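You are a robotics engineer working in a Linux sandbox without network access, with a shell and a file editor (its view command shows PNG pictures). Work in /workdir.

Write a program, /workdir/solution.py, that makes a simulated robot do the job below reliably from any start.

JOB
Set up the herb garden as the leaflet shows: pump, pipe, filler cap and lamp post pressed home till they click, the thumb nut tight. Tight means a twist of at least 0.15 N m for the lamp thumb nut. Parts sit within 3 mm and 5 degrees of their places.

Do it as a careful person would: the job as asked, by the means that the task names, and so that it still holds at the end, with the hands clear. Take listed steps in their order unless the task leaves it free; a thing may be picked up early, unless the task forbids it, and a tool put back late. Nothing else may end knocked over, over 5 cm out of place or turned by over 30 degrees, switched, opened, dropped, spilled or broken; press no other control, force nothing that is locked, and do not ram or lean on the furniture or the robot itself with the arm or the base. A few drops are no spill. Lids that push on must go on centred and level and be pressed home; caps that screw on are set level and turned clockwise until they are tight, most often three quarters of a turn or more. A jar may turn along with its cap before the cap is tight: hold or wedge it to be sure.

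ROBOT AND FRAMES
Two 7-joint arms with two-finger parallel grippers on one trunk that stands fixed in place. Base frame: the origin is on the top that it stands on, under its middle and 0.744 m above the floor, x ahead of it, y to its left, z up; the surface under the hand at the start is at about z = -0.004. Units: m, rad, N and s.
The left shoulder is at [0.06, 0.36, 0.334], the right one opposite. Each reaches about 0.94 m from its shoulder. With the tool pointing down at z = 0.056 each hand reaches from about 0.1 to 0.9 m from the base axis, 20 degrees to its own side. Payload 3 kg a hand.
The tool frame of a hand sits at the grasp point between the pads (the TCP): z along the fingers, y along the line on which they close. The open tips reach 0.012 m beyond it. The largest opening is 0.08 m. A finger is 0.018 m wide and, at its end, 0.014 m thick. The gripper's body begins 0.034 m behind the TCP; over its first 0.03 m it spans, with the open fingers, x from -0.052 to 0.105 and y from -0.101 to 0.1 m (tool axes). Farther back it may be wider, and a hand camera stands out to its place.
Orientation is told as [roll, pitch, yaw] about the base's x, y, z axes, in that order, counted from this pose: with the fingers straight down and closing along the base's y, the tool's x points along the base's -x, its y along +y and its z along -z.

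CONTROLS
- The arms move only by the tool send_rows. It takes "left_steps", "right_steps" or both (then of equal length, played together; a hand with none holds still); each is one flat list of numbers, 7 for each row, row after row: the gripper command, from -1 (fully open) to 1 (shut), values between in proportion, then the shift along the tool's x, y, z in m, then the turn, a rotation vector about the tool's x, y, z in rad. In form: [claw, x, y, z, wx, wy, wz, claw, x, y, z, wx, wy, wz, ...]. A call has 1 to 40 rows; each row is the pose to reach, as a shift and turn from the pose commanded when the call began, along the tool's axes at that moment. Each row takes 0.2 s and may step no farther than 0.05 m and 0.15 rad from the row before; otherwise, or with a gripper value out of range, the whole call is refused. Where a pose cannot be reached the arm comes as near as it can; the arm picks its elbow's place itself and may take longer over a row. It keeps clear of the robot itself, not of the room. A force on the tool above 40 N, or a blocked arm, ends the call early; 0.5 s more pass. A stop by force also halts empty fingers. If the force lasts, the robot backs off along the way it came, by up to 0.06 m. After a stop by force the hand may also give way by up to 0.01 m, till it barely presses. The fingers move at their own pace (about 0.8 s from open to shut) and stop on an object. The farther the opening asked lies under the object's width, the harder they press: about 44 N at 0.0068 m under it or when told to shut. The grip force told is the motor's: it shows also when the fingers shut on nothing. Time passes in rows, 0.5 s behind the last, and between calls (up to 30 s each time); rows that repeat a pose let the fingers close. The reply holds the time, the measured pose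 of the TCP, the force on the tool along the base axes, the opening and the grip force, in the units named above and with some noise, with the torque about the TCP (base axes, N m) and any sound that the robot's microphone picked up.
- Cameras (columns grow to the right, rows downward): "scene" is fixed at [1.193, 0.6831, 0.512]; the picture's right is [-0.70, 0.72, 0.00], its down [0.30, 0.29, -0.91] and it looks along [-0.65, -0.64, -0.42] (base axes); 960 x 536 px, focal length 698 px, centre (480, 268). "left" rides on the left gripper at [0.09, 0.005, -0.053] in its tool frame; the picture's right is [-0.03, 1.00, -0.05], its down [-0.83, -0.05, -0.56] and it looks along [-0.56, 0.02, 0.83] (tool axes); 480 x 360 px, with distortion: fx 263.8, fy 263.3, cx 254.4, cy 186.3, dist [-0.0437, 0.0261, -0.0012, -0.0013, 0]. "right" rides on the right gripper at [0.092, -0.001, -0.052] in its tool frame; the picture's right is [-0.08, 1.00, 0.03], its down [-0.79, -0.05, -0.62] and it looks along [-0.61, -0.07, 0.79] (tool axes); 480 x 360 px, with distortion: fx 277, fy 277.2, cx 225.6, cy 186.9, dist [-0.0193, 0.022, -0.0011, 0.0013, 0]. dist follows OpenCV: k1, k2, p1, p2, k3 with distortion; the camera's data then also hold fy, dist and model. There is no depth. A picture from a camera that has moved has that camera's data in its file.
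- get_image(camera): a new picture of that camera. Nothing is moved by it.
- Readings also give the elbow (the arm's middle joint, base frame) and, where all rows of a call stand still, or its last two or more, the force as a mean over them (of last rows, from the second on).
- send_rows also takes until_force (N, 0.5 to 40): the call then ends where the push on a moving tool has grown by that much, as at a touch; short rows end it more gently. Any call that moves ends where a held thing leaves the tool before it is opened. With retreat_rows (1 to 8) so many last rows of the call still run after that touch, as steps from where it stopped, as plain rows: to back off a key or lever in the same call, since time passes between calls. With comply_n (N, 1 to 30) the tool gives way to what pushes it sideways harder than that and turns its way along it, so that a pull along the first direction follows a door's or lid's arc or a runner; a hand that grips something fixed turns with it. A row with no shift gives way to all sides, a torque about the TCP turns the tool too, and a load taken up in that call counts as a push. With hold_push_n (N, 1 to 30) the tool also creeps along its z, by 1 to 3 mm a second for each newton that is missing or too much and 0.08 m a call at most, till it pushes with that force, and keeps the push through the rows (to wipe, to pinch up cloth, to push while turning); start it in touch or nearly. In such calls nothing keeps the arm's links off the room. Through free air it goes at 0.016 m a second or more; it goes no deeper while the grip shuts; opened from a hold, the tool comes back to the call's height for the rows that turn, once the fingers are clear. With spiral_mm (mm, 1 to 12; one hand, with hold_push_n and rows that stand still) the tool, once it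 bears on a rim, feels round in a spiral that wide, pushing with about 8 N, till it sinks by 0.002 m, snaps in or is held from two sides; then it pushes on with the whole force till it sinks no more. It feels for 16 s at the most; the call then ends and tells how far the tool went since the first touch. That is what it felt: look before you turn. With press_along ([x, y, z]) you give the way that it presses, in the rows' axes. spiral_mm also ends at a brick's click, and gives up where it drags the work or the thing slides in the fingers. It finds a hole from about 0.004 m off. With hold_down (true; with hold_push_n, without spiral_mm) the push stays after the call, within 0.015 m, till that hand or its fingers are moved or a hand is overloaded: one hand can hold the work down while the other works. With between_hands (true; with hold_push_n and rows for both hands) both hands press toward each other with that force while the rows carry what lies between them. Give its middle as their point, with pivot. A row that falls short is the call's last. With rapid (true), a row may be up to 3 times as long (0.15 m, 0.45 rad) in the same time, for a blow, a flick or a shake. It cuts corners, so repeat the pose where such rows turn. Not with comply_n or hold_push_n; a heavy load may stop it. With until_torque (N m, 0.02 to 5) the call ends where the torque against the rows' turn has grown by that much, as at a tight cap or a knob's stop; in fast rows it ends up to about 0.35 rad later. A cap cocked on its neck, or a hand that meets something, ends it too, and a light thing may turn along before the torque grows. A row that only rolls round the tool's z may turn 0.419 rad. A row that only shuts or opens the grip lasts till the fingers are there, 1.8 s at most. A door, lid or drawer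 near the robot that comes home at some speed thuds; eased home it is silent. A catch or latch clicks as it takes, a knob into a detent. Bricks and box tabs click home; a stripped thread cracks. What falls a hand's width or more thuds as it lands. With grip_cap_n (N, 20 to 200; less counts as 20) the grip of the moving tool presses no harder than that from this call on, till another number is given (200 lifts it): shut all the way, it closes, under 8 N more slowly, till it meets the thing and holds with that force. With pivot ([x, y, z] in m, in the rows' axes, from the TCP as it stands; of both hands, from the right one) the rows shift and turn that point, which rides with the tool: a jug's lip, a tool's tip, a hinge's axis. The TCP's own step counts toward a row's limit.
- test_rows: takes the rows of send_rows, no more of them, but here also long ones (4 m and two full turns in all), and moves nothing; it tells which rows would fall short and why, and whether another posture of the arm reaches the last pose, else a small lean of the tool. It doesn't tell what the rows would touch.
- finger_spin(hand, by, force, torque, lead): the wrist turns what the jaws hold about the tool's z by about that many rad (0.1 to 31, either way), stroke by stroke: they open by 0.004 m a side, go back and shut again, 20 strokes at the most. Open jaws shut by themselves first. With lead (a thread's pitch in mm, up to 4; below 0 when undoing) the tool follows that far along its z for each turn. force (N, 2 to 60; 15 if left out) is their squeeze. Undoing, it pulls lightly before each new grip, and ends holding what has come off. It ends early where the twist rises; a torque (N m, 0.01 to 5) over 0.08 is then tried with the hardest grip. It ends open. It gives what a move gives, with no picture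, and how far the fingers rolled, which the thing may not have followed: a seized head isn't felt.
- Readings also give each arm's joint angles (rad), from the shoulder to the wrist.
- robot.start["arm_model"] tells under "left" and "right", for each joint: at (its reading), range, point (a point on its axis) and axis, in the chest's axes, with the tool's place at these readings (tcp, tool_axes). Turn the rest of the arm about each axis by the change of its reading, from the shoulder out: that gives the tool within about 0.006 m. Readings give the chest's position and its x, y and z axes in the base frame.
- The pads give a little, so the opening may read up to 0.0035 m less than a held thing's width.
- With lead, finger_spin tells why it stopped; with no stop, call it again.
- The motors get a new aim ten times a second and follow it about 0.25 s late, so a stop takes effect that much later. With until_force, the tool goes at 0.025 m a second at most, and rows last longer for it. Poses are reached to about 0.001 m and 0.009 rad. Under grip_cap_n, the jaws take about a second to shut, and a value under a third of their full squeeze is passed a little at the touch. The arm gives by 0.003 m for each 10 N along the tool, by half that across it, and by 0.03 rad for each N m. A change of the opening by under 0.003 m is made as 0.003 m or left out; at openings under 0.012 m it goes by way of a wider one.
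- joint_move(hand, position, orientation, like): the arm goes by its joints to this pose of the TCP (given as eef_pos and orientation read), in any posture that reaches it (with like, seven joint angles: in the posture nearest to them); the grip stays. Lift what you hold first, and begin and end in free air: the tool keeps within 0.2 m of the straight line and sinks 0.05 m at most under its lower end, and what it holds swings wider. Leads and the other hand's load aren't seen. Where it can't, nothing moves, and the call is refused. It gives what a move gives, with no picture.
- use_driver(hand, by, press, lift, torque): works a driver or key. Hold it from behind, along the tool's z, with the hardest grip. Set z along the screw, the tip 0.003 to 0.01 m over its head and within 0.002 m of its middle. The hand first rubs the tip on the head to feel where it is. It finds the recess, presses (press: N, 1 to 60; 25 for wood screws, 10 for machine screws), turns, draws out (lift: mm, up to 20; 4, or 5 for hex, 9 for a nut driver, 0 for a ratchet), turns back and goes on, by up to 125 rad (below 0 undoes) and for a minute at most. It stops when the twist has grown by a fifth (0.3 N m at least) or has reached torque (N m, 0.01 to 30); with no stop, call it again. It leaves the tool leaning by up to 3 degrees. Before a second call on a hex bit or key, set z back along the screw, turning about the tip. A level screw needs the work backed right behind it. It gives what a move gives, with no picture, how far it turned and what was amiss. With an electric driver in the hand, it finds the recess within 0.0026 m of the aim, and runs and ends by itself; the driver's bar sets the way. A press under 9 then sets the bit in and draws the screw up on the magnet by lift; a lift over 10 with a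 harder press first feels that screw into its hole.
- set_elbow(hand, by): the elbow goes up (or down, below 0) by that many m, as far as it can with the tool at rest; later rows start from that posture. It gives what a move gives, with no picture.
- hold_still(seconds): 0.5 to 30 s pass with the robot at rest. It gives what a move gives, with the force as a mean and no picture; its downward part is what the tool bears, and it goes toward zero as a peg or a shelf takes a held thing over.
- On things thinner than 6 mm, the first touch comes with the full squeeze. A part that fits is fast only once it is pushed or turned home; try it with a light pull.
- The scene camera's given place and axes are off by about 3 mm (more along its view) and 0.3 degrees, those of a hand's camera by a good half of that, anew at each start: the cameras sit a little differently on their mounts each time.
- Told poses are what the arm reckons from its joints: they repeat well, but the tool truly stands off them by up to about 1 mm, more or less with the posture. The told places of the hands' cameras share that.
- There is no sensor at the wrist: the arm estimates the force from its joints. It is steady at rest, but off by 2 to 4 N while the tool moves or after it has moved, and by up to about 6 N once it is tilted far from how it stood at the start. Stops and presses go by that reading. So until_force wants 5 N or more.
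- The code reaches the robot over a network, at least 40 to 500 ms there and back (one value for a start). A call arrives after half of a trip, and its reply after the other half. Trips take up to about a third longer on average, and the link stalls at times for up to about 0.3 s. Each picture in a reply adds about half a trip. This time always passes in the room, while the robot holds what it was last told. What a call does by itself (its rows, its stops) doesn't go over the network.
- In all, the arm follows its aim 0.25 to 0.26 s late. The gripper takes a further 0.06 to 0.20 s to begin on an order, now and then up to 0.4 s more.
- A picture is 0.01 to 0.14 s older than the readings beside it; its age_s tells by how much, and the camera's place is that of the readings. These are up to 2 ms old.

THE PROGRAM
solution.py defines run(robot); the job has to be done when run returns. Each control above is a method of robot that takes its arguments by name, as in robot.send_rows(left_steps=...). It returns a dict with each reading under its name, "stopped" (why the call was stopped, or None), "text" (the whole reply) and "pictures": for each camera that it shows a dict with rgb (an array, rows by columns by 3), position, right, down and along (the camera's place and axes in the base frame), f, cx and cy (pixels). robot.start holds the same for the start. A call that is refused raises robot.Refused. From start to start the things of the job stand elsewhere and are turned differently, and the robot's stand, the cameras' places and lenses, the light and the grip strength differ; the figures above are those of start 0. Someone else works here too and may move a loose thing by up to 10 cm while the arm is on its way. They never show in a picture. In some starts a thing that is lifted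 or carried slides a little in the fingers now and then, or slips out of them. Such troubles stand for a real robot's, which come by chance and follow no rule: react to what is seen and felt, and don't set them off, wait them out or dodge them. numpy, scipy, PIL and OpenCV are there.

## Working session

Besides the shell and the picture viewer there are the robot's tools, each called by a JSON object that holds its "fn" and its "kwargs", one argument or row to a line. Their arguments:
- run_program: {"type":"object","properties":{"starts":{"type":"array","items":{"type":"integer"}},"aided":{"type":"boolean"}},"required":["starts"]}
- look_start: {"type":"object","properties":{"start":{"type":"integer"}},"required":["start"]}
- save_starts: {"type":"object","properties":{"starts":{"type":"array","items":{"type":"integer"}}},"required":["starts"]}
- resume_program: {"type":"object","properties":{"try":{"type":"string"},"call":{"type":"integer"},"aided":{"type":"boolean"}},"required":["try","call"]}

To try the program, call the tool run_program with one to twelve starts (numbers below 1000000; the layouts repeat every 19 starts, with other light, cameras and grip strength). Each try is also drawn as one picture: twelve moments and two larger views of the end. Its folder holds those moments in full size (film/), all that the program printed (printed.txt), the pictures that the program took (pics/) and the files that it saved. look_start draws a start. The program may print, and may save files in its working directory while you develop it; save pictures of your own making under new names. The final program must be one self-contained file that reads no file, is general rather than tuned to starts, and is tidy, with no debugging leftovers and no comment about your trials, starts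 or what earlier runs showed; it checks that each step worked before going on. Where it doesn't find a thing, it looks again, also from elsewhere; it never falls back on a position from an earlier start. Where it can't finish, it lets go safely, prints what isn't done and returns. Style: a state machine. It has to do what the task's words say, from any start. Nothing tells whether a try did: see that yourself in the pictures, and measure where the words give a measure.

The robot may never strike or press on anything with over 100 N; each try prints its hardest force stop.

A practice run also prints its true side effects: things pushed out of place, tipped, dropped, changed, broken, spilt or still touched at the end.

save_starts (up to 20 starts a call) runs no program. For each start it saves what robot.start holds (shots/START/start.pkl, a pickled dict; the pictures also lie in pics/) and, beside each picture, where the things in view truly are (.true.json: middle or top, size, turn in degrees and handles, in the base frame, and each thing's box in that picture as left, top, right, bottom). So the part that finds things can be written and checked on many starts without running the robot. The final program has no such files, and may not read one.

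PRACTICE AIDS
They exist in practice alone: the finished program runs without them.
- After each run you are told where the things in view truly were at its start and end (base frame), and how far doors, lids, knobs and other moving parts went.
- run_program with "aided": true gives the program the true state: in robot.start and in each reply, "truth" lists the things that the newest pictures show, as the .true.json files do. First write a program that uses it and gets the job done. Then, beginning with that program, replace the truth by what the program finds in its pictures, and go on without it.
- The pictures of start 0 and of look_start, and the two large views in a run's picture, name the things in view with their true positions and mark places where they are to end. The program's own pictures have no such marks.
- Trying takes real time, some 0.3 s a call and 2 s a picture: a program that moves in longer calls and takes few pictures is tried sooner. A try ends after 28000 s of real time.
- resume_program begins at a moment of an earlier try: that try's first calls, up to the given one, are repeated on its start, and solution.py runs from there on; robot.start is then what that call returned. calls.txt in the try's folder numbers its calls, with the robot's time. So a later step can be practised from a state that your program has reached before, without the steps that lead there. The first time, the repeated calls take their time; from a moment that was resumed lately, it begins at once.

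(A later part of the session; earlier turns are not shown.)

```bash
cd /workdir && ls src dev runs | head -80 && wc -l src/* && cat src/a_geometry.py src/b_shapes.py
```

```text
dev:
base.py
build.sh
cfg.json
crops.py
det.py
det2.py
e1.py
e2.py
e3.py
e4.py
ed.py
env.py
exp.sh
fingerfit.py
held.py
hooks.py
log.sh
masks.py
mont.py
ortho.py
plan.py
plans.sh
py
rv.py
shapefit.py
slides.py
sum.sh
surv.py
tr.sh

runs:
002_start0
003_start0
004_start0
005_start0
005_start1
005_start10
005_start11
005_start2
005_start3
005_start4
005_start5
005_start6
005_start7
005_start8
005_start9
006_start12
006_start13
006_start14
006_start15
006_start16
006_start17
006_start18
007_start1
008_start3
009_start3
010_start3
011_start3
012_start3
013_start3
014_start3
015_start3
016_start3
017_start3
018_start3
019_start3
020_start3
021_start3
022_start3
023_start3
024_start0
024_start1
024_start2
024_start4
025_start19
025_start20
025_start23
025_start29
026_start29
  272 src/a_geometry.py
  219 src/b_shapes.py
  279 src/c_vision.py
  188 src/d_bench.py
  282 src/e_arm.py
  100 src/f_grips.py
  538 src/g_job.py
 1878 total
"""Sets up the herb garden with two arms, in the order of its leaflet.

The parts are found by fitting 3-D edge models to the pictures of the hand
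cameras. A state machine then takes each part through: find, pick, stand it
upright (by passing it to the other hand), fit, check.
"""
import collections
import enum
import functools
import itertools
import math

import cv2
import numpy as np
from scipy import fft
from scipy.spatial import cKDTree
from scipy.spatial.transform import Rotation

MM = 0.001
EX, EY, EZ = np.eye(3)
FINGERS_DOWN = np.diag([-1.0, 1.0, -1.0])
SIDES = ("left", "right")


# --------------------------------------------------------------------------
# Geometry
# --------------------------------------------------------------------------

def norm(v):
    return float(np.linalg.norm(v))


def unit(v):
    return v / np.maximum(np.linalg.norm(v, axis=-1, keepdims=True), 1e-12)


def wrap(angle, period=2 * math.pi):
    return (angle + period / 2) % period - period / 2


def rot(vector):
    return cv2.Rodrigues(np.array(vector, float))[0]


def rotvec(matrix):
    return Rotation.from_matrix(matrix).as_rotvec()


def between(a, b):
    """The shortest rotation that takes direction a to direction b."""
    axis = np.cross(a, b)
    return rot(unit(axis) * math.atan2(norm(axis), np.dot(a, b)))


def downward(yaw, pitch=0.0):
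    """Tool axes with the fingers down; pitch swings the camera toward the vertical."""
    return rot(EZ * yaw) @ rot(EY * pitch) @ FINGERS_DOWN


def ramp(x, zero, one):
    return np.clip((x - zero) / (one - zero), 0.0, 1.0)


class Pose:
    """A rigid placement: position p and axes R."""

    def __init__(self, p=(0, 0, 0), R=np.eye(3)):
        self.p, self.R = np.array(p, float), np.array(R, float)

    def __matmul__(self, other):
        R = self.R @ other.R
        return Pose(self.R @ other.p + self.p, 1.5 * R - 0.5 * R @ R.T @ R)  # keeps the axes square

    def inv(self):
        return Pose(-self.R.T @ self.p, self.R.T)

    def out(self, points):
        return np.asarray(points) @ self.R.T + self.p

    def into(self, points):
        return (np.asarray(points) - self.p) @ self.R

    def shifted(self, by):
        return Pose(self.p + by, self.R)

    def back(self, distance):
        """Drawn back along its own z axis."""
        return self.shifted(-distance * self.R[:, 2])

    def turned(self, R, about):
        return Pose(R @ (self.p - about) + about, R @ self.R)

    def towards(self, other, share):
        return Pose(self.p + share * (other.p - self.p),
                    self.R @ rot(share * rotvec(self.R.T @ other.R)))

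    def angle_to(self, other):
        return math.acos(np.clip((np.trace(self.R.T @ other.R) - 1) / 2, -1, 1))

    @property
    def yaw(self):
        return math.atan2(-self.R[0, 1], self.R[1, 1])

    @property
    def tilt(self):
        return math.acos(np.clip(self.R[2, 2], -1, 1))


class Shape:
    """The model of a part, in mm at nominal size: edges, convex solids and colour spots."""

    def __init__(self):
        self.points = np.zeros((0, 3))
        self.tangents = np.zeros((0, 3))
        self.skin = np.zeros((0, 3))
        self.cones, self.blocks, self.solids, self.spots = [], [], [], []
        self.tip = math.inf  # edges above this height tell its ends apart

    def _edge(self, points, tangents):
        self.points = np.vstack([self.points, points])
        self.tangents = np.vstack([self.tangents, tangents])

    def line(self, a, b):
        a, b = np.array(a, float), np.array(b, float)
        n = int(np.clip(norm(b - a) / 2.0, 2, 40))
        share = (np.arange(n) + 1.0) / (n + 1)
        self._edge(a + share[:, None] * (b - a), np.tile(unit(b - a), (n, 1)))

    def rect(self, x, y, hx, hy, z):
        corners = [(x + i * hx, y + j * hy, z) for i, j in ((-1, -1), (1, -1), (1, 1), (-1, 1))]
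        for a, b in zip(corners, corners[1:] + corners[:1]):
            self.line(a, b)

    def ring(self, r, z, x=0.0, y=0.0):
        spokes = circle(int(np.clip(3 * r, 14, 44)))
        self._edge(r * spokes + (x, y, z), np.cross(EZ, spokes))

    def box(self, x, y, hx, hy, z0, z1, edges="top foot sides", rounding=0.0):
        inset = 0.3 * rounding
        ex, ey = hx - inset, hy - inset
        if "top" in edges:
            self.rect(x, y, ex, ey, z1 - inset)
        if "foot" in edges:
            self.rect(x, y, ex, ey, z0 + inset)
        if "sides" in edges:
            for i, j in itertools.product((-1, 1), repeat=2):
                self.line((x + i * ex, y + j * ey, z0), (x + i * ex, y + j * ey, z1))
        low, high = np.array([x - hx, y - hy, z0]), np.array([x + hx, y + hy, z1])
        if "outline" in edges:
            self.blocks.append(((low + high) / 2, (high - low) / 2 - rounding, rounding))
        self.solids.append((np.vstack([np.eye(3), -np.eye(3)]), np.r_[high, -low] - inset))
        spacing = max(3.5, norm(high - low) / 60)
        axes = [np.linspace(a, b, int((b - a) / spacing) + 2) for a, b in zip(low, high)]
        grid = np.stack(np.meshgrid(*axes), -1).reshape(-1, 3)
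        self.skin = np.vstack([self.skin, grid[((grid == low) | (grid == high)).any(1)]])

    def cone(self, r0, z0, r1, z1, edges="top foot sides"):
        if "top" in edges:
            self.ring(r1, z1)
        if "foot" in edges:
            self.ring(r0, z0)
        if "sides" in edges:
            self.cones.append((r0, z0, r1, z1))
        slope = (r1 - r0) / (z1 - z0)
        normals = circle(16) / math.cos(math.pi / 16) - slope * EZ
        self.solids.append((np.vstack([normals, EZ, -EZ]),
                            np.r_[np.full(16, r0 - slope * z0), z1, -z0]))
        rings = [(r0 + slope * (z - z0), z) for z in np.linspace(z0, z1, int((z1 - z0) / 4) + 2)]
        rings.append((r1 / 2, z1))
        self.skin = np.vstack([self.skin] + [r * circle(int(2 * r) + 4) + z * EZ for r, z in rings])

    def paint(self, colour, points):
        self.spots.append((colour, np.array(points, float)))

    def bounds(self):
        return np.array([self.skin.min(0), self.skin.max(0)])

    def middle(self):
        return self.bounds.mean(0)

    def outline(self, eye):
        """Edge points and their tangents, with the round sides as seen from the eye."""
        points, tangents = [self.points], [self.tangents]
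        reach, bearing = math.hypot(eye[0], eye[1]), math.atan2(eye[1], eye[0])
        for r0, z0, r1, z1 in self.cones:
            at_eye = r0 + (r1 - r0) * (eye[2] - z0) / (z1 - z0)
            if abs(at_eye) >= reach:
                continue
            n = int(np.clip((z1 - z0) / 2.0, 2, 16))
            share = (np.arange(n)[:, None] + 0.5) / n
            for sign in (-1, 1):
                angle = bearing + sign * math.acos(at_eye / reach)
                spoke = np.array([math.cos(angle), math.sin(angle), 0.0])
                a, b = r0 * spoke + z0 * EZ, r1 * spoke + z1 * EZ
                points.append(a + share * (b - a))
                tangents.append(np.tile(unit(b - a), (n, 1)))
        for (centre, half, rounding), axis in itertools.product(self.blocks, range(3)):
            along = np.eye(3)[axis]
            for signs in itertools.product((-1, 1), repeat=2):
                corner = np.insert(signs, axis, 0)
                outward = unit(np.cross(along, centre + corner * half - eye))
                outward *= np.sign(outward @ corner)
                if (outward * corner).min() >= 0:
                    run = np.linspace(-1, 1, 18)[:, None] * half * along
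                    points.append(centre + corner * half + rounding * outward + run)
                    tangents.append(np.tile(along, (18, 1)))
        return np.vstack(points), np.vstack(tangents)

    def hides(self, eye, points, grow):
        """Which points lie behind the solids, each grown by so many mm."""
        hidden = np.zeros(len(points), bool)
        rays = points - eye
        for normals, offsets in self.solids:
            gap = offsets + grow - normals @ eye
            rate = rays @ normals.T
            rate[rate == 0] = 1e-9
            hit = gap / rate
            enter = np.where(rate < 0, hit, 0.0).max(1)
            leave = np.where(rate > 0, hit, 1.0).min(1)
            hidden |= np.maximum(enter, 0.0) < np.minimum(leave, 1.0)
        return hidden


def circle(n):
    angles = np.arange(n) * 2 * math.pi / n
    return np.c_[np.cos(angles), np.sin(angles), np.zeros(n)]


def patch(xs, ys, zs):
    return list(itertools.product(xs, ys, zs))


class Thing:
    """A shape at a pose; size is its scale against the nominal model."""

    def __init__(self, kind, pose, size, shape=None):
        self.kind, self.pose, self.size = kind, pose, size
        self.shape = shape or SHAPES[kind]
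        self.score, self.fitted, self.doubted = 0.0, False, False

    def at(self, pose):
        return Thing(self.kind, pose, self.size, self.shape)

    def out(self, points):
        return self.pose.out(np.asarray(points, float) * (MM * self.size))

    def into(self, points):
        return self.pose.into(points) / (MM * self.size)

    def skin(self):
        return self.out(self.shape.skin)

    @property
    def middle(self):
        return self.out(self.shape.middle)

    @property
    def foot(self):
        return self.skin()[:, 2].min()

    def hides(self, eye, points, grow):
        eye, points = self.into(eye), self.into(points)
        low, high = self.shape.bounds
        to_middle = (low + high) / 2 - eye
        passing = to_middle @ to_middle - (unit(points - eye) @ to_middle).max() ** 2
        if passing > (norm(high - low) / 2 + grow) ** 2:
            return np.zeros(len(points), bool)
        return self.shape.hides(eye, points, grow)


# --------------------------------------------------------------------------
# The kit and the hand (mm at nominal size; z is up when a part is fitted)
# --------------------------------------------------------------------------

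# Hue (centre, spread) in degrees, then the ranges of saturation and value.
COLOURS = {
    "green": ((118, 42), (0.25, 1), (0.15, 9)),
    "blue": ((212, 28), (0.30, 1), (0.25, 9)),
    "yellow": ((56, 14), (0.16, 1), (0.75, 9)),
    "red": ((357, 16), (0.42, 1), (0.48, 9)),
    "brown": ((18, 30), (0.20, 1), (0.08, 0.70)),
    "wood": ((30, 16), (0.30, 1), (0.55, 9)),
    "black": ((0, 180), (0, 1), (0, 0.36)),
    "dark": ((0, 180), (0, 0.35), (0, 0.52)),
    "white": ((0, 180), (0, 0.20), (0.62, 9)),
}

POT_HOLES = [(k * 63.1, -22.3) for k in (-1.5, -0.5, 0.5, 1.5)]
GAUGE_HOLE, PIPE_HOLE, CAP_HOLE = (-106.9, 32.6), (-56.0, 31.6), (96.7, 31.5)
SOCKET = (0.0, 79.4)
RIM, LEDGE, FLOOR, DECK_THICK = 80.2, 70.6, 7.6, 5.3
PUMP_TOP, SHOULDER, TENON_TOP, STUD_TOP, COLLAR = 40.6, 166.5, 186.6, 199.0, 21.4
THREAD_PITCH = 1.25

# Palm, camera and wrist in the tool frame, by their low and high corners.
HAND_BOXES = [((-33, -104, -300), (33, 104, -34)), ((-56, -30, -300), (128, 30, -30)),
              ((-70, -70, -300), (70, 70, -110))]


def tank_shape():
    s = Shape()
    s.rect(0, 0, 140.4, 64.2, RIM)
    s.box(0, 0, 140.4, 64.2, 0, FLOOR, "")
    s.line((-18.4, 94.6, RIM), (18.4, 94.6, RIM))
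    for sign in (-1, 1):
        s.box(sign * 137.4, 0, 3, 64.2, 0, RIM, "")
        s.box(0, sign * 61.2, 140.4, 3, 0, RIM, "")
        s.box(sign * 16, SOCKET[1], 2.4, 15.2, 12, RIM, "")
        s.line((sign * 18.4, 64.2, RIM), (sign * 18.4, 94.6, RIM))
        s.paint("white", patch((-120, -60, 0, 60, 120), [sign * 62], [RIM]))
    s.box(0, 92.2, 18.4, 2.4, 12, RIM, "")
    s.rect(*SOCKET, 11.5, 8.5, RIM - 2.5)
    s.paint("white", patch((-16, 16), (72, 82, 92), [RIM]))
    return s


def bay_shape():
    s = Shape()
    s.box(0, 0, 26, 22.7, 1.5, 7.4, "outline")
    return s


def opening_shape(*outlines):
    """The mouth of a hole: each outline is a radius or two half sides."""
    s = Shape()
    for outline in outlines:
        if np.isscalar(outline):
            s.ring(outline, 0)
        else:
            s.rect(0, 0, *outline)
    s.skin = np.array([-10 * EZ])
    return s


def deck_shape():
    s = Shape()
    s.box(0, 0, 133.4, 57.0, 0, DECK_THICK, "top")
    s.box(0, 17.3, 18.3, 4.1, DECK_THICK, 28.5, "", 2)
    for hole in POT_HOLES:
        s.ring(19.7, DECK_THICK, *hole)
    for radius, hole in ((9.2, GAUGE_HOLE), (8.4, PIPE_HOLE), (13.3, CAP_HOLE)):
        s.ring(radius, DECK_THICK, *hole)
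    s.paint("green", patch((-126, -80, -30, 30, 65, 126), (-50, 5, 50), [DECK_THICK]))
    return s


def lamp_shape():
    s = Shape()
    s.box(0, 0, 17.3, 16.3, 0, COLLAR)
    s.rect(0, 0, 7.4, 6.4, COLLAR)
    s.box(0, -47, 12.2, 31, 0, 17.3, "")
    for x in (-12.1, 12.1):
        s.line((x, -18, 17.3), (x, -77, 17.3))
    s.box(0, -101.4, 106.9, 23.6, 0, 17.2, "top", 3)
    s.ring(5.8, 17.2, 0, -101.9)
    s.paint("white", patch((-95, -60, -25, 25, 60, 95), (-115, -88), [17.2]))
    s.paint("white", patch((-6, 6), (-25, -45, -65), [17.3]))
    return s


def post_shape():
    s = Shape()
    s.box(0, 0, 11.2, 8.15, 0, SHOULDER)
    s.box(0, 0, 7.15, 6.1, SHOULDER, TENON_TOP - 0.5, "top sides")
    s.cone(2.5, TENON_TOP, 2.5, STUD_TOP, "sides")
    heights = (6, 40, 80, 120, 160)
    s.paint("white", patch((-4, 4), (-8.15, 8.15), heights) + patch((-11.2, 11.2), [0], heights)
            + patch([0], (-6.1, 6.1), (172, 180)))
    s.tip = SHOULDER - 1
    return s


def pump_shape():
    s = Shape()
    s.box(0, 0, 22.4, 18.4, 0, PUMP_TOP, "outline", 3)
    s.cone(4.6, PUMP_TOP, 4.6, 50.0, "top sides")
    s.paint("dark", patch((-15, 15), (-11, 11), (0, PUMP_TOP))
            + patch((-15, 15), (-18.4, 18.4), (8, 32)) + patch((-22.4, 22.4), (-11, 11), (8, 32)))
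    s.tip, s.middle = PUMP_TOP, EZ * PUMP_TOP / 2
    return s


def leaflet_shape():
    """The leaflet leans back toward +y from its lower edge, over a foot plate."""
    s = Shape()
    half, depth, height, foot = 210.0, 152.0, 265.0, 195.0
    corners = [(-half, 0, 1), (half, 0, 1), (half, depth, height), (-half, depth, height)]
    for a, b in zip(corners, corners[1:] + corners[:1]):
        s.line(a, b)
    across, shares = np.linspace(-half, half, 43), np.linspace(0, 1, 32)
    s.skin = np.array([(x, depth * k, height * k) for x in across for k in shares]
                      + patch((-half, half), foot * shares, [5.0]))
    s.solids.append((np.array([EX, -EX, EY, -EZ, unit(np.array([0, -height, depth]))]),
                     np.array([half, half, depth, 0, 0])))
    s.paint("white", [(x, depth * 0.03, height * 0.03) for x in across[1:-1:2]])
    return s


def round_shape(cones, paints, rings=()):
    """A turned part; each paint is a colour with the (radius, height) of its spots."""
    s = Shape()
    for cone in cones:
        s.cone(*cone)
    for ring in rings:
        s.ring(*ring)
    for colour, places in paints:
        s.paint(colour, np.vstack([r * circle(8) + z * EZ for r, z in places]))
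    return s


def fingers_shape(opening):
    """Both fingers in the tool frame, with the edges that the hand's camera sees."""
    s = Shape()
    half = opening / MM / 2
    lines = [((8.75, 9.05, 9.85), (8.75, 9.3, -5.15)), ((8.75, 8.7, -5.3), (-8.75, 8.25, -5.25)),
             ((-8.75, 8.25, -5.25), (-8.75, 0.15, -4.75)), ((8.75, 9.05, 9.85), (8.75, -1.25, 9.55)),
             ((8.75, 14.3, 9.1), (8.75, 14.6, -5.3)), ((8.75, 15.85, -5.45), (9.5, 21.75, -15.5))]
    for sign in (-1, 1):
        for ends in lines:
            s.line(*[(x, sign * (half + y), z) for x, y, z in ends])
        s.box(0, sign * (half + 7.2), 9, 7.4, -5.5, 11, "")
        s.box(0, sign * (half + 14), 10, 6.5, -14, -5.5, "")
        s.box(0, sign * (half + 19), 10.5, 7.5, -36, -14, "")
        s.box(0, sign * (half + 8), 10.5, 8, -36, -27, "")
        s.paint("white", patch([8.75], [sign * (half + 11.8)], (-2, 0, 2, 4, 6)))
    return s


def hand_shape():
    s = Shape()
    for (x0, y0, z0), (x1, y1, z1) in HAND_BOXES:
        s.box((x0 + x1) / 2, (y0 + y1) / 2, (x1 - x0) / 2, (y1 - y0) / 2, z0, z1, "")
    return s


SHAPES = {
    "tank": tank_shape(),
    "hand": hand_shape(),
    "leaflet": leaflet_shape(),
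    "deck": deck_shape(),
    "bay": bay_shape(),
    "socket": opening_shape((18.4, 15.2, 0), (11.5, 8.5, -2.5)),
    "pot hole": opening_shape(19.7),
    "cap hole": opening_shape(13.3),
    "gauge hole": opening_shape(9.2),
    "lamp": lamp_shape(),
    "post": post_shape(),
    "pump": pump_shape(),
    "pipe": round_shape(
        [(9.6, 0, 9.6, 14.2), (9.6, 14.2, 5.8, 18, ""), (5.8, 18, 5.8, 44.6, "sides"),
         (5.8, 44.6, 4.2, 46.8, "top")],
        [("blue", [(9.6, 7), (5.8, 26), (5.8, 38), (2, 46.8)])]),
    "pot": round_shape(
        [(14.9, 0, 17.9, 39.4, "foot sides"), (24.3, 39.4, 24.3, 41.6, "top foot"),
         (18.65, 41.6, 18.65, 49.8, "top")],
        [("black", [(16.5, 20), (22, 41.6), (12, 49.8)])], [(16.1, 49.8)]),
    "plug": round_shape(
        [(11.5, 0, 13.0, 59.6)], [("brown", [(11.9, 15), (12.7, 45), (8.5, 59.6)])], [(3.6, 59.6)]),
    "dome": round_shape(
        [(23.6, 0, 23.6, 32, "top sides"), (23.6, 32, 19, 36.8, "")],
        [("white", [(8, 36.8), (16, 36.8)])]),
    "cap": round_shape(
        [(11.5, 0, 13, 3, "foot"), (13, 3, 13, 9, "sides"), (17.1, 9, 17.1, 20.4)], [("yellow", [(5, 20.4), (12, 20.4)])]),
    "gauge": round_shape(
        [(8.6, 0, 8.6, 56, "foot sides"), (12.2, 56, 12.2, 72), (12.2, 72, 10.2, 74.3, "")],
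        [("red", [(6, 74.3), (12.2, 65)])]),
    "nut": round_shape(
        [(10, 0, 10, 2.7, ""), (13.8, 2.7, 13.8, 15.4)], [("green", [(4, 15.4), (10, 15.4)])]),
    "stand": round_shape([(17.3, 0, 17.3, 30.4)], [("wood", [(13.3, 30.4)])], [(9.3, 30.4)]),
}

# The places in the tank and the deck that take other parts.
OPENINGS = {
    "tank": [("bay", (*PIPE_HOLE, FLOOR)), ("socket", (*SOCKET, RIM))],
    "deck": [("cap hole", (*CAP_HOLE, DECK_THICK)), ("gauge hole", (*GAUGE_HOLE, DECK_THICK))]
    + [("pot hole", (*hole, DECK_THICK)) for hole in POT_HOLES],
}

# How far a part can turn about its z before it looks the same (0: it is round).
SYMMETRY = {"tank": 2 * math.pi, "deck": 2 * math.pi, "lamp": 2 * math.pi, "leaflet": 2 * math.pi,
            "post": math.pi, "pump": math.pi}

UPRIGHT = np.eye(3)
ON_BACK = rot(EX * math.pi / 2)
ON_EDGE = ON_BACK @ rot(EZ * math.pi / 2)
RESTS = {"post": [ON_BACK, ON_EDGE], "pump": [UPRIGHT, ON_BACK, ON_EDGE],
         "pipe": [UPRIGHT, rot(EX * 1.69)]}
```

```bash
cd /workdir && cat src/c_vision.py src/d_bench.py
```

```text
# --------------------------------------------------------------------------
# Pictures and model fitting
# --------------------------------------------------------------------------

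class View:
    """A picture with its camera, its colour gradients and the things that block it."""

    def __init__(self, picture):
        self.rgb = np.ascontiguousarray(picture["rgb"], np.uint8)
        self.pose = camera_pose(picture)
        self.focal = np.array([picture["f"], picture.get("fy", picture["f"])], float)
        self.centre = np.array([picture["cx"], picture["cy"]], float)
        self.dist = np.array(picture.get("dist", np.zeros(5)), float)
        self.tool, self.blockers = None, []
        self.white = np.ones(3, np.float32)
        self._colours = {}
        smooth = cv2.GaussianBlur(self.rgb.astype(np.float32), (0, 0), 0.7)
        self.gx = cv2.Scharr(smooth, cv2.CV_32F, 1, 0) / 32
        self.gy = cv2.Scharr(smooth, cv2.CV_32F, 0, 1) / 32

    def project(self, points):
        local = self.pose.into(points)
        depth = np.maximum(local[..., 2], 1e-3)
        x, y = np.clip(local[..., 0] / depth, -2, 2), np.clip(local[..., 1] / depth, -2, 2)
        k1, k2, p1, p2, k3 = self.dist
        r2 = x * x + y * y
        radial = 1 + np.minimum(r2, 2) * (k1 + np.minimum(r2, 2) * (k2 + np.minimum(r2, 2) * k3))
        u = x * radial + 2 * p1 * x * y + p2 * (r2 + 2 * x * x)
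        v = y * radial + p1 * (r2 + 2 * y * y) + 2 * p2 * x * y
        return np.stack([u, v], -1) * self.focal + self.centre

    def inside(self, pixels, border=3):
        rows, columns = self.rgb.shape[:2]
        return ((pixels >= border) & (pixels <= (columns - 1 - border, rows - 1 - border))).all(-1)

    def sees(self, points, owner=None, others=()):
        """Which points are in the picture and not behind something."""
        seen = self.inside(self.project(points))
        eye = self.pose.p
        for thing in ([owner] if owner else []) + self.blockers + list(others):
            if not seen.any():
                break
            bears_them = owner and (thing is owner or thing.kind in OPENINGS and not owner.shape.solids)
            seen[seen] = ~thing.hides(eye, points[seen], -0.3 if bears_them else 0.8)
        return seen

    def unblocked(self):
        """A mask of the pixels that the hand and its load leave free."""
        mask = np.zeros(self.rgb.shape[:2], np.float32)
        mask[4:-4, 4:-4] = 1
        for blocker in self.blockers:
            for u, v in self.project(blocker.skin()):
                cv2.circle(mask, (int(u), int(v)), 11, 0, -1)
        return mask

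    def edges_of(self, thing, others=()):
        """The thing's visible edge samples: model points, pixels and unit normals."""
        local, tangents = thing.shape.outline(thing.into(self.pose.p))
        seen = self.sees(thing.out(local), thing, others)
        local, tangents = local[seen], tangents[seen]
        pixels = self.project(thing.out(local))
        along = unit(self.project(thing.out(local + 0.1 * tangents)) - pixels)
        return local, pixels, np.c_[-along[:, 1], along[:, 0]]

    def edge_profile(self, pixels, normals, offsets):
        """Strength of the edges that run square to the normals, at offsets along them."""
        where = pixels[:, None] + offsets[None, :, None] * normals[:, None]
        gx, gy = sample(self.gx, where), sample(self.gy, where)
        nx, ny = normals[:, None, :1], normals[:, None, 1:]
        across = ((gx * nx + gy * ny) ** 2).mean(-1)
        along = ((gy * nx - gx * ny) ** 2).mean(-1)
        return np.sqrt(across), ramp(across / (across + along + 1e-6), 0.75, 0.93)

    def match_edges(self, pixels, normals, reach):
        """The offset of the best edge along each normal, and the trust in it."""
        step = 0.5
        offsets = np.arange(-reach - step, reach + 1.1 * step, step)
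        strength, aligned = self.edge_profile(pixels, normals, offsets)
        before, here, after = strength[:, :-2], strength[:, 1:-1], strength[:, 2:]
        merit = ((here >= before) & (here > after)) * aligned[:, 1:-1] * here / (here + 14.0)
        best = (merit * np.exp(-0.5 * (offsets[1:-1] / reach) ** 2)).argmax(1)
        at = np.arange(len(pixels)), best
        bend = np.minimum(before[at] - 2 * here[at] + after[at], -1e-6)
        fine = np.clip(0.5 * (before[at] - after[at]) / bend, -0.5, 0.5)
        return offsets[1:-1][best] + step * fine, merit[at] * (here[at] > 1.5)

    def colour(self, name):
        """How well each pixel fits a named colour, from 0 to 1."""
        if name not in self._colours:
            raw = cv2.GaussianBlur(self.rgb, (0, 0), 1.0).astype(np.float32) / 255
            rgb = raw / self.white
            rgb += ramp(raw, 0.95, 0.99) * (rgb.max(-1, keepdims=True) - rgb)  # burnt-out channels
            hue, saturation, value = cv2.split(cv2.cvtColor(rgb, cv2.COLOR_RGB2HSV))
            (centre, spread), (s0, s1), (v0, v1) = COLOURS[name]
            fit = ramp(np.abs(wrap(hue - centre, 360)), spread + 12, spread)
            fit *= ramp(saturation, s0 - 0.1, s0) * ramp(saturation, s1 + 0.12, s1)
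            fit *= ramp(value, v0 - 0.12, v0) * ramp(value, v1 + 0.12, v1)
            self._colours[name] = fit.astype(np.float32)
        return self._colours[name]


def camera_pose(picture):
    u, _, vt = np.linalg.svd(np.array([picture["right"], picture["down"], picture["along"]]).T)
    return Pose(picture["position"], u @ vt)


def sample(image, where):
    return cv2.remap(image, where.astype(np.float32), None, cv2.INTER_LINEAR,
                     borderMode=cv2.BORDER_REPLICATE)


def fit(thing, views, spread, reach=6 * MM, others=(), holder=None, coloured=False):
    """Moves a thing till its edges lie on those in the views.

    spread: how far it may be off along and about the axes, and in size.
    holder: the tool that holds it, whose axes count then.
    """
    frame = holder or Pose(thing.pose.p if thing.fitted else thing.middle)
    stiffness = 1 / np.maximum(np.array(spread, float), 1e-7) ** 2
    state, moved = np.zeros(7), thing
    for stage in range(7):
        rows, gaps, trusts, widths = [], [], [], []
        for view in views:
            local, pixels, normals = view.edges_of(moved, others)
            if len(local) < 4:
                continue
            points = moved.out(local)
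            width = max(2.0, reach * 0.62 ** stage * view.focal[0] / norm(points.mean(0) - view.pose.p))
            gap, trust = view.match_edges(pixels, normals, width)
            slope = np.stack([((view.project(points + 1e-5 * axis) - pixels) * normals).sum(1)
                              for axis in frame.R.T], 1) * 1e5
            arm = frame.into(points) - state[:3]
            stretch = (slope * ((points - moved.pose.p) @ frame.R)).sum(1)
            rows.append(np.c_[slope, np.cross(arm, slope), stretch])
            gaps.append(gap)
            trusts.append(trust)
            widths.append(np.full(len(gap), width))
        if not rows:
            break
        rows, gaps, trusts, widths = map(np.concatenate, (rows, gaps, trusts, widths))
        step = np.zeros(7)
        for tightness in (1.5, 3, 4):
            weight = trusts / (1 + (tightness * (gaps - rows @ step) / widths) ** 2)
            step = np.linalg.solve(rows.T @ (rows * weight[:, None]) + np.diag(stiffness),
                                   rows.T @ (weight * gaps) - stiffness * state)
        state += step
        moved = thing.at(thing.pose.turned(rot(frame.R @ state[3:6]), frame.p)
                         .shifted(frame.R @ state[:3]))
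        moved.size = thing.size * (1 + state[6])
    moved.score = evidence(moved, views, others, coloured)
    return moved


def evidence(thing, views, others=(), coloured=True):
    """How well the views bear out a thing's edges and colours, from 0 to 1."""
    body, tip, colours = [np.zeros(6)], [np.full(4, 0.35)], []
    for view in views:
        local, pixels, normals = view.edges_of(thing, others)
        if len(pixels):
            gap, trust = view.match_edges(pixels, normals, 2.0)
            matches = ramp(trust, 0.05, 0.35) * np.exp(-0.5 * (gap / 1.1) ** 2)
            body.append(matches[local[:, 2] <= thing.shape.tip])
            tip.append(matches[local[:, 2] > thing.shape.tip])
        for name, local in thing.shape.spots * coloured:
            spots = thing.out(local)
            spots = spots[view.sees(spots, thing, others)]
            if len(spots):
                colours.append(sample(view.colour(name), view.project(spots)[None])[0])
    colour = np.concatenate(colours).mean() if colours else 1 - 0.5 * coloured
    share = 0.35 * (thing.shape.tip < math.inf)
    edge = (1 - share) * np.concatenate(body).mean() + share * np.concatenate(tip).mean()
    return float(edge * ramp(colour, 0.05, 0.7))


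def resting(kind, rest, size, x, y, ground, yaw):
    """A thing on the ground with its middle over x, y."""
    thing = Thing(kind, Pose(R=rot(EZ * yaw) @ rest), size)
    return thing.at(thing.pose.shifted((x, y, ground) - np.r_[thing.middle[:2], thing.foot]))


class Plan:
    """The views merged into maps of level slices, in which resting parts are searched."""

    CELL = 1.5 * MM
    SLICE = 4 * MM

    def __init__(self, views, low, high):
        self.views, self.low = views, np.array(low, float)
        self.cells = tuple(8 * fft.next_fast_len(int(n / 8) + 1)
                           for n in (np.array(high) - self.low) / self.CELL)
        self._spectra = {}
        self._masks = [view.unblocked() for view in views]

    def _slice(self, feature, level):
        """The mean over the views of a colour's fit, or of the edges' doubled direction."""
        nx, ny = self.cells
        xs, ys = (self.low[i] + (np.arange(-1, n // 8 + 1) * 8 + 3.5) * self.CELL
                  for i, n in enumerate(self.cells))
        grid = np.stack(np.meshgrid(xs, ys, [level * self.SLICE], indexing="ij"), -1)[:, :, 0]
        total, count = np.zeros((nx, ny), np.complex64), np.full((nx, ny), 0.4, np.float32)
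        for view, mask in zip(self.views, self._masks):
            where = cv2.resize(view.project(grid).astype(np.float32), None, fx=8, fy=8)[8:-8, 8:-8]
            valid = sample(mask, where)
            j, i, w, h = cv2.boundingRect((valid > 0).astype(np.uint8))
            if min(w, h) < 4:
                continue
            window = np.s_[i:i + h, j:j + w]
            if feature == "edge":
                image = cv2.GaussianBlur(sample(view.rgb, where[window]).astype(np.float32), (0, 0), 1.0)
                gx, gy = cv2.Scharr(image, -1, 0, 1) / 32, cv2.Scharr(image, -1, 1, 0) / 32
                mean = np.full((1, 3), 1 / 3, np.float32)
                xx, yy, xy = (cv2.transform(a, mean) for a in (gx * gx, gy * gy, gx * gy))
                value = (xx - yy + 2j * xy) / (xx + yy + 25)
            else:
                value = sample(view.colour(feature), where[window])
            total[window] += value * valid[window]
            count[window] += valid[window]
        return total / count

    def _spectrum(self, feature, level, stride):
        key = feature, level, stride
        if key not in self._spectra:
            nx, ny = self.cells
            field = self._slice(feature, level).reshape(nx // stride, stride, ny // stride, stride)
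            self._spectra[key] = fft.fft2(field.mean((1, 3)))
        return self._spectra[key]

    def _response(self, marks, turn, stride):
        """The mean of the maps under weighted marks, for every place of the turned pattern."""
        shape = tuple(n // stride for n in self.cells)
        total, count = 0, 0
        for feature, points, weights in marks:
            cells = np.round((points @ turn.T)[:, :2] / (self.CELL * stride)).astype(int) % shape
            levels = np.round(points[:, 2] / self.SLICE).astype(int)
            for level in np.unique(levels):
                here = levels == level
                if here.mean() < 0.15:
                    continue
                pattern = np.zeros(shape, np.complex64)
                np.add.at(pattern, tuple(cells[here].T), weights[here])
                total = total + self._spectrum(feature, level, stride) * fft.fft2(pattern).conj()
                count += here.sum()
        return np.maximum(fft.ifft2(total).real / count, 0) if count else np.ones(shape)

    def search(self, kind, rest, size, ground, wanted):
        """The likeliest places of a part that rests in the given way."""
        model = resting(kind, rest, size, 0, 0, ground, 0)
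        eye = model.into([0, 0, 0.45])
        local, tangents = model.shape.outline(eye)
        tangents = tangents @ model.pose.R.T
        keep = ~model.shape.hides(eye, local, -0.1) & (np.abs(tangents[:, 2]) < 0.6)
        points, tangents = model.out(local[keep]), tangents[keep]
        normals = -np.exp(2j * np.arctan2(tangents[:, 1], tangents[:, 0]))
        spots = [(name, model.out(p[~model.shape.hides(eye, p, -0.1)])) for name, p in model.shape.spots]
        spots = [(name, p, np.ones(len(p))) for name, p in spots if len(p)]
        radius = np.hypot(points[:, 0], points[:, 1]).max()
        stride = 2 if radius > 0.06 else 1
        period = SYMMETRY.get(kind, 0) if abs(rest[2, 2]) > 0.9 else 2 * math.pi
        steps = max(1, int(period * radius / (3.5 * MM * stride)))
        best, best_yaw = 0, 0
        for yaw in np.arange(steps) * period / steps:
            turn = rot(EZ * yaw)
            score = self._response([("edge", points, normals * np.exp(2j * yaw))], turn, stride)
            score *= self._response(spots, turn, stride) ** 2
            best_yaw = np.where(score > best, yaw, best_yaw)
            best = np.maximum(score, best)
        self._spectra = {key: value for key, value in self._spectra.items() if key[0] == "edge"}
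        best = np.ascontiguousarray(best, np.float32)
        found = []
        for _ in range(wanted):
            i, j = np.unravel_index(best.argmax(), best.shape)
            x, y = self.low + (np.array([i, j]) * stride + (stride - 1) / 2) * self.CELL
            thing = model.at(Pose((x, y, 0), rot(EZ * best_yaw[i, j])) @ model.pose)
            thing.score = float(best[i, j])
            found.append(thing)
            cv2.circle(best, (int(j), int(i)), 8, 0, -1)
        return found


# --------------------------------------------------------------------------
# The bench: where everything is
# --------------------------------------------------------------------------

KIT = {"tank": 1, "leaflet": 1, "deck": 1, "lamp": 1, "post": 1, "pump": 1, "pipe": 1,
       "pot": 4, "plug": 4, "dome": 4, "cap": 1, "gauge": 1, "nut": 1, "stand": 1}
WORK_AREA = (0.12, -0.72), (0.92, 0.70)
TRAY_FLOOR, TRAY_RIM = 4 * MM, 10 * MM


def believed(kind, score):
    """Long edges can match by chance. The glossy pipe has weak ones, but a colour of its own."""
    return score > {"tank": 0.48, "deck": 0.45, "pipe": 0.22}.get(kind, 0.36)


def overlap(a, b):
    """Whether two things claim the same room."""
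    if {a.kind, b.kind} == {"gauge", "stand"}:
        return False
    for one, other in ((a, b), (b, a)):
        core = 0.7 * one.skin()[::len(one.shape.skin) // 40 + 1] + 0.3 * one.middle
        local = other.into(core)
        inside = [(local @ normals.T < offsets + 2).all(1) for normals, offsets in other.shape.solids]
        if np.any(inside, 0).mean() > 0.2:
            return True
    return False


class Bench:
    """The kit's size, the table's height, the trays and all things found so far."""

    def __init__(self):
        self.size, self.table = None, None
        self.things = []
        self.rims, self.tray_spots = np.zeros((0, 3)), np.zeros((0, 2))

    def all(self, kind, fitted=None):
        return [t for t in self.things if t.kind == kind and fitted in (None, t.fitted)]

    def missing(self, held=()):
        sure = [thing.kind for thing in self.things if not thing.doubted]
        return collections.Counter(KIT) - collections.Counter([*sure, *held])

    def besides(self, thing):
        return [t for t in self.things if t is not thing and not t.doubted]

    def measure(self, plan):
        """Takes the kit's size from the deck and the table's height from the tank."""
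        def best(kind, sizes, spread):
            guesses = [thing for size in sizes for ground in (-0.014, -0.004, 0.006)
                       for thing in plan.search(kind, UPRIGHT, size, ground, 1)]
            guesses.sort(key=lambda thing: -thing.score)
            fits = [fit(thing, plan.views, [.01, .01, .01, 0, 0, .1, spread], coloured=True)
                    for thing in guesses[:4]]
            return max(fits, key=lambda thing: thing.score)

        deck = best("deck", (0.91, 0.955, 1.0, 1.045, 1.09), 0.03)
        tank = best("tank", [deck.size], 0)
        if min(deck.score, tank.score) > 0.5:
            self.size, self.table = deck.size, tank.pose.p[2]
            self.things = [tank, deck]
            self.note_openings(tank)

    def note_openings(self, thing):
        for kind, place in OPENINGS.get(thing.kind, ()):
            self.things.append(Thing(kind, Pose(thing.out(place), thing.pose.R), thing.size))
            self.things[-1].fitted = True

    def settle(self, thing, views, others, height=2 * MM):
        """Fits a thing that rests somewhere; one that lies may also slope."""
        lean = 0.02 if thing.pose.tilt > 0.05 else 0
        reach = 15 * MM if thing.kind == "leaflet" else 5 * MM
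        return fit(thing, views, [.01, .01, height, lean, lean, .1, 0], reach, others, coloured=True)

    def likeliest_rest(self, thing, views, others):
        """Tries the other ways and heights in which a thing could rest on the same spot."""
        def best(guesses):
            return max([thing] + [self.settle(guess, views, others) for guess in guesses],
                       key=lambda guess: guess.score)

        if thing.kind in RESTS:
            x, y = thing.middle[:2]
            level = thing.pose.R[:, 0 if abs(thing.pose.R[2, 2]) > 0.7 else 2]
            yaws = math.atan2(level[1], level[0]) + np.arange(4) * math.pi / 2
            thing = best(resting(thing.kind, rest, self.size, x, y, thing.foot, yaw)
                         for rest in RESTS[thing.kind]
                         for yaw in (yaws if thing.kind == "pump" else yaws[1::2]))
        if thing.score < 0.6:
            thing = best(thing.at(thing.pose.shifted(EZ * (self.table + level - thing.foot)))
                         for level in (0, TRAY_FLOOR, TRAY_RIM))
        return thing

    def doubt(self, views):
        """Marks the loose things that these views should show but do not."""
        for thing in self.things:
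            if thing.fitted or thing.kind == "leaflet":
                continue
            others = self.besides(thing)
            probe = thing.skin()[::len(thing.shape.skin) // 30 + 1]
            showing = [view for view in views if norm(view.pose.p - thing.middle) < 0.45
                       and view.sees(probe, None, others).mean() > 0.7]
            if showing:
                thing.doubted = not (believed(thing.kind, evidence(thing, showing, others))
                                     or believed(thing.kind, self.settle(thing, showing, others).score))

    def search(self, plan, held=()):
        """Looks for what is missing; each find takes the place of a doubted thing."""
        known, finds = self.besides(None), []
        for kind, count in self.missing(held).items():
            size = 1.0 if kind == "leaflet" else self.size
            ground = self.table + (0 if kind in ("leaflet", "tank") else TRAY_FLOOR / 2)
            for rest in RESTS.get(kind, [UPRIGHT]):
                for guess in plan.search(kind, rest, size, ground, KIT[kind] + 2):
                    if guess.score > 0.05 and not any(overlap(guess, thing) for thing in known):
                        finds.append(self.settle(guess, plan.views, known))
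        for find in sorted(finds, key=lambda thing: -thing.score):
            known = self.besides(None)
            if not self.missing(held)[find.kind] or any(overlap(find, thing) for thing in known):
                continue
            find = self.likeliest_rest(find, plan.views, known)
            if believed(find.kind, find.score):
                stale = [thing for thing in self.all(find.kind) if thing.doubted]
                if stale:
                    thing = min(stale, key=lambda t: norm(t.middle - find.middle))
                    self.move(thing, find.pose)
                else:
                    self.things.append(find)

    def move(self, thing, pose):
        """Notes a thing's new pose; the tank carries the fitted parts along."""
        change = pose @ thing.pose.inv()
        for rider in self.things:
            if rider.fitted and thing.kind == "tank":
                rider.pose = change @ rider.pose
        thing.pose, thing.doubted = pose, False

    def trace_trays(self, views):
        """Finds the trays where grey meets the table's warm colour. Their rims run on behind the parts."""
        loose = [thing for thing in self.things if thing.kind not in ("tank", "leaflet") and not thing.fitted]
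        floors = self.table + TRAY_FLOOR, self.all("deck")[0].foot, np.median([thing.foot for thing in loose])
        self.table = np.median(floors) - TRAY_FLOOR
        cell = 2 * MM
        xs, ys = (np.arange(low, high, cell) for low, high in zip(*WORK_AREA))
        grid = np.stack(np.meshgrid(xs, ys, [self.table + TRAY_RIM], indexing="ij"), -1)[:, :, 0]
        votes = np.zeros(grid.shape[:2], np.float32)
        for view in views:
            red, _, blue = cv2.split(view.rgb.astype(np.float32) / view.white)
            vote = 1 - 2 * ramp((red - blue) / (red + blue + 20), 0.03, 0.13)
            for thing in self.things:
                hull = cv2.convexHull(view.project(thing.skin()).astype(np.int32))
                cv2.fillConvexPoly(vote, hull, 0)
                cv2.polylines(vote, [hull], True, 0, 7)
            votes += sample(vote * view.unblocked(), view.project(grid))
        grey, wood = (cv2.morphologyEx((sign * votes > 0.5).astype(np.uint8), cv2.MORPH_OPEN, np.ones((2, 2)))
                      for sign in (1, -1))
        to_wood, to_edge = (cell * cv2.distanceTransform(mask, cv2.DIST_L2, 3) for mask in (1 - wood, grey))
        covered, outlines = grey.copy(), np.zeros_like(grey)
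        for thing in loose:
            footprint = ((thing.skin()[:, :2] - WORK_AREA[0]) / cell)[:, ::-1].astype(np.int32)
            cv2.polylines(covered, [cv2.convexHull(footprint)], True, 1, 12)
        count, labels = cv2.connectedComponents(covered * (1 - wood), connectivity=4)
        for label in range(1, count):
            cells = np.argwhere((labels == label) & (grey > 0))[:, ::-1].astype(np.int32)
            if len(cells) * cell ** 2 > 0.002:
                centre, sides, angle = cv2.minAreaRect(cells)
                corners = cv2.boxPoints((centre, np.subtract(sides, 2).tolist(), angle))
                cv2.polylines(outlines, [corners.round().astype(np.int32)], True, 1, 2)
        self.rims = grid[np.where(np.abs(votes) > 0.5, (grey > 0) & (to_wood < 7 * MM), outlines > 0)]
        central = np.abs(grid[..., :2] - (0.53, 0)) < (0.2, 0.5)
        inner = ((to_wood > 35 * MM) & (to_edge > 4 * MM) & central.all(-1))[::6, ::6]
        self.tray_spots = grid[::6, ::6][inner][:, :2]

    def free_spots(self, nearest):
        """The roomiest spots on the trays, given a search tree of the obstacles."""
        chosen = []
        for spot in self.tray_spots[np.argsort(-nearest.query(self.tray_spots)[0])]:
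            if len(chosen) < 16 and all(norm(spot - other) > 0.04 for other in chosen):
                chosen.append(spot)
        return chosen

    def obstacles(self, *without):
        """The highest points of everything on the bench, a few mm apart."""
        points = np.vstack([t.skin() for t in self.things if t not in without] + [self.rims])
        points = points[np.argsort(-points[:, 2])]
        _, highest = np.unique(np.round(points[:, :2] / (3 * MM)) @ (1, 1e4), return_index=True)
        return points[highest]
```

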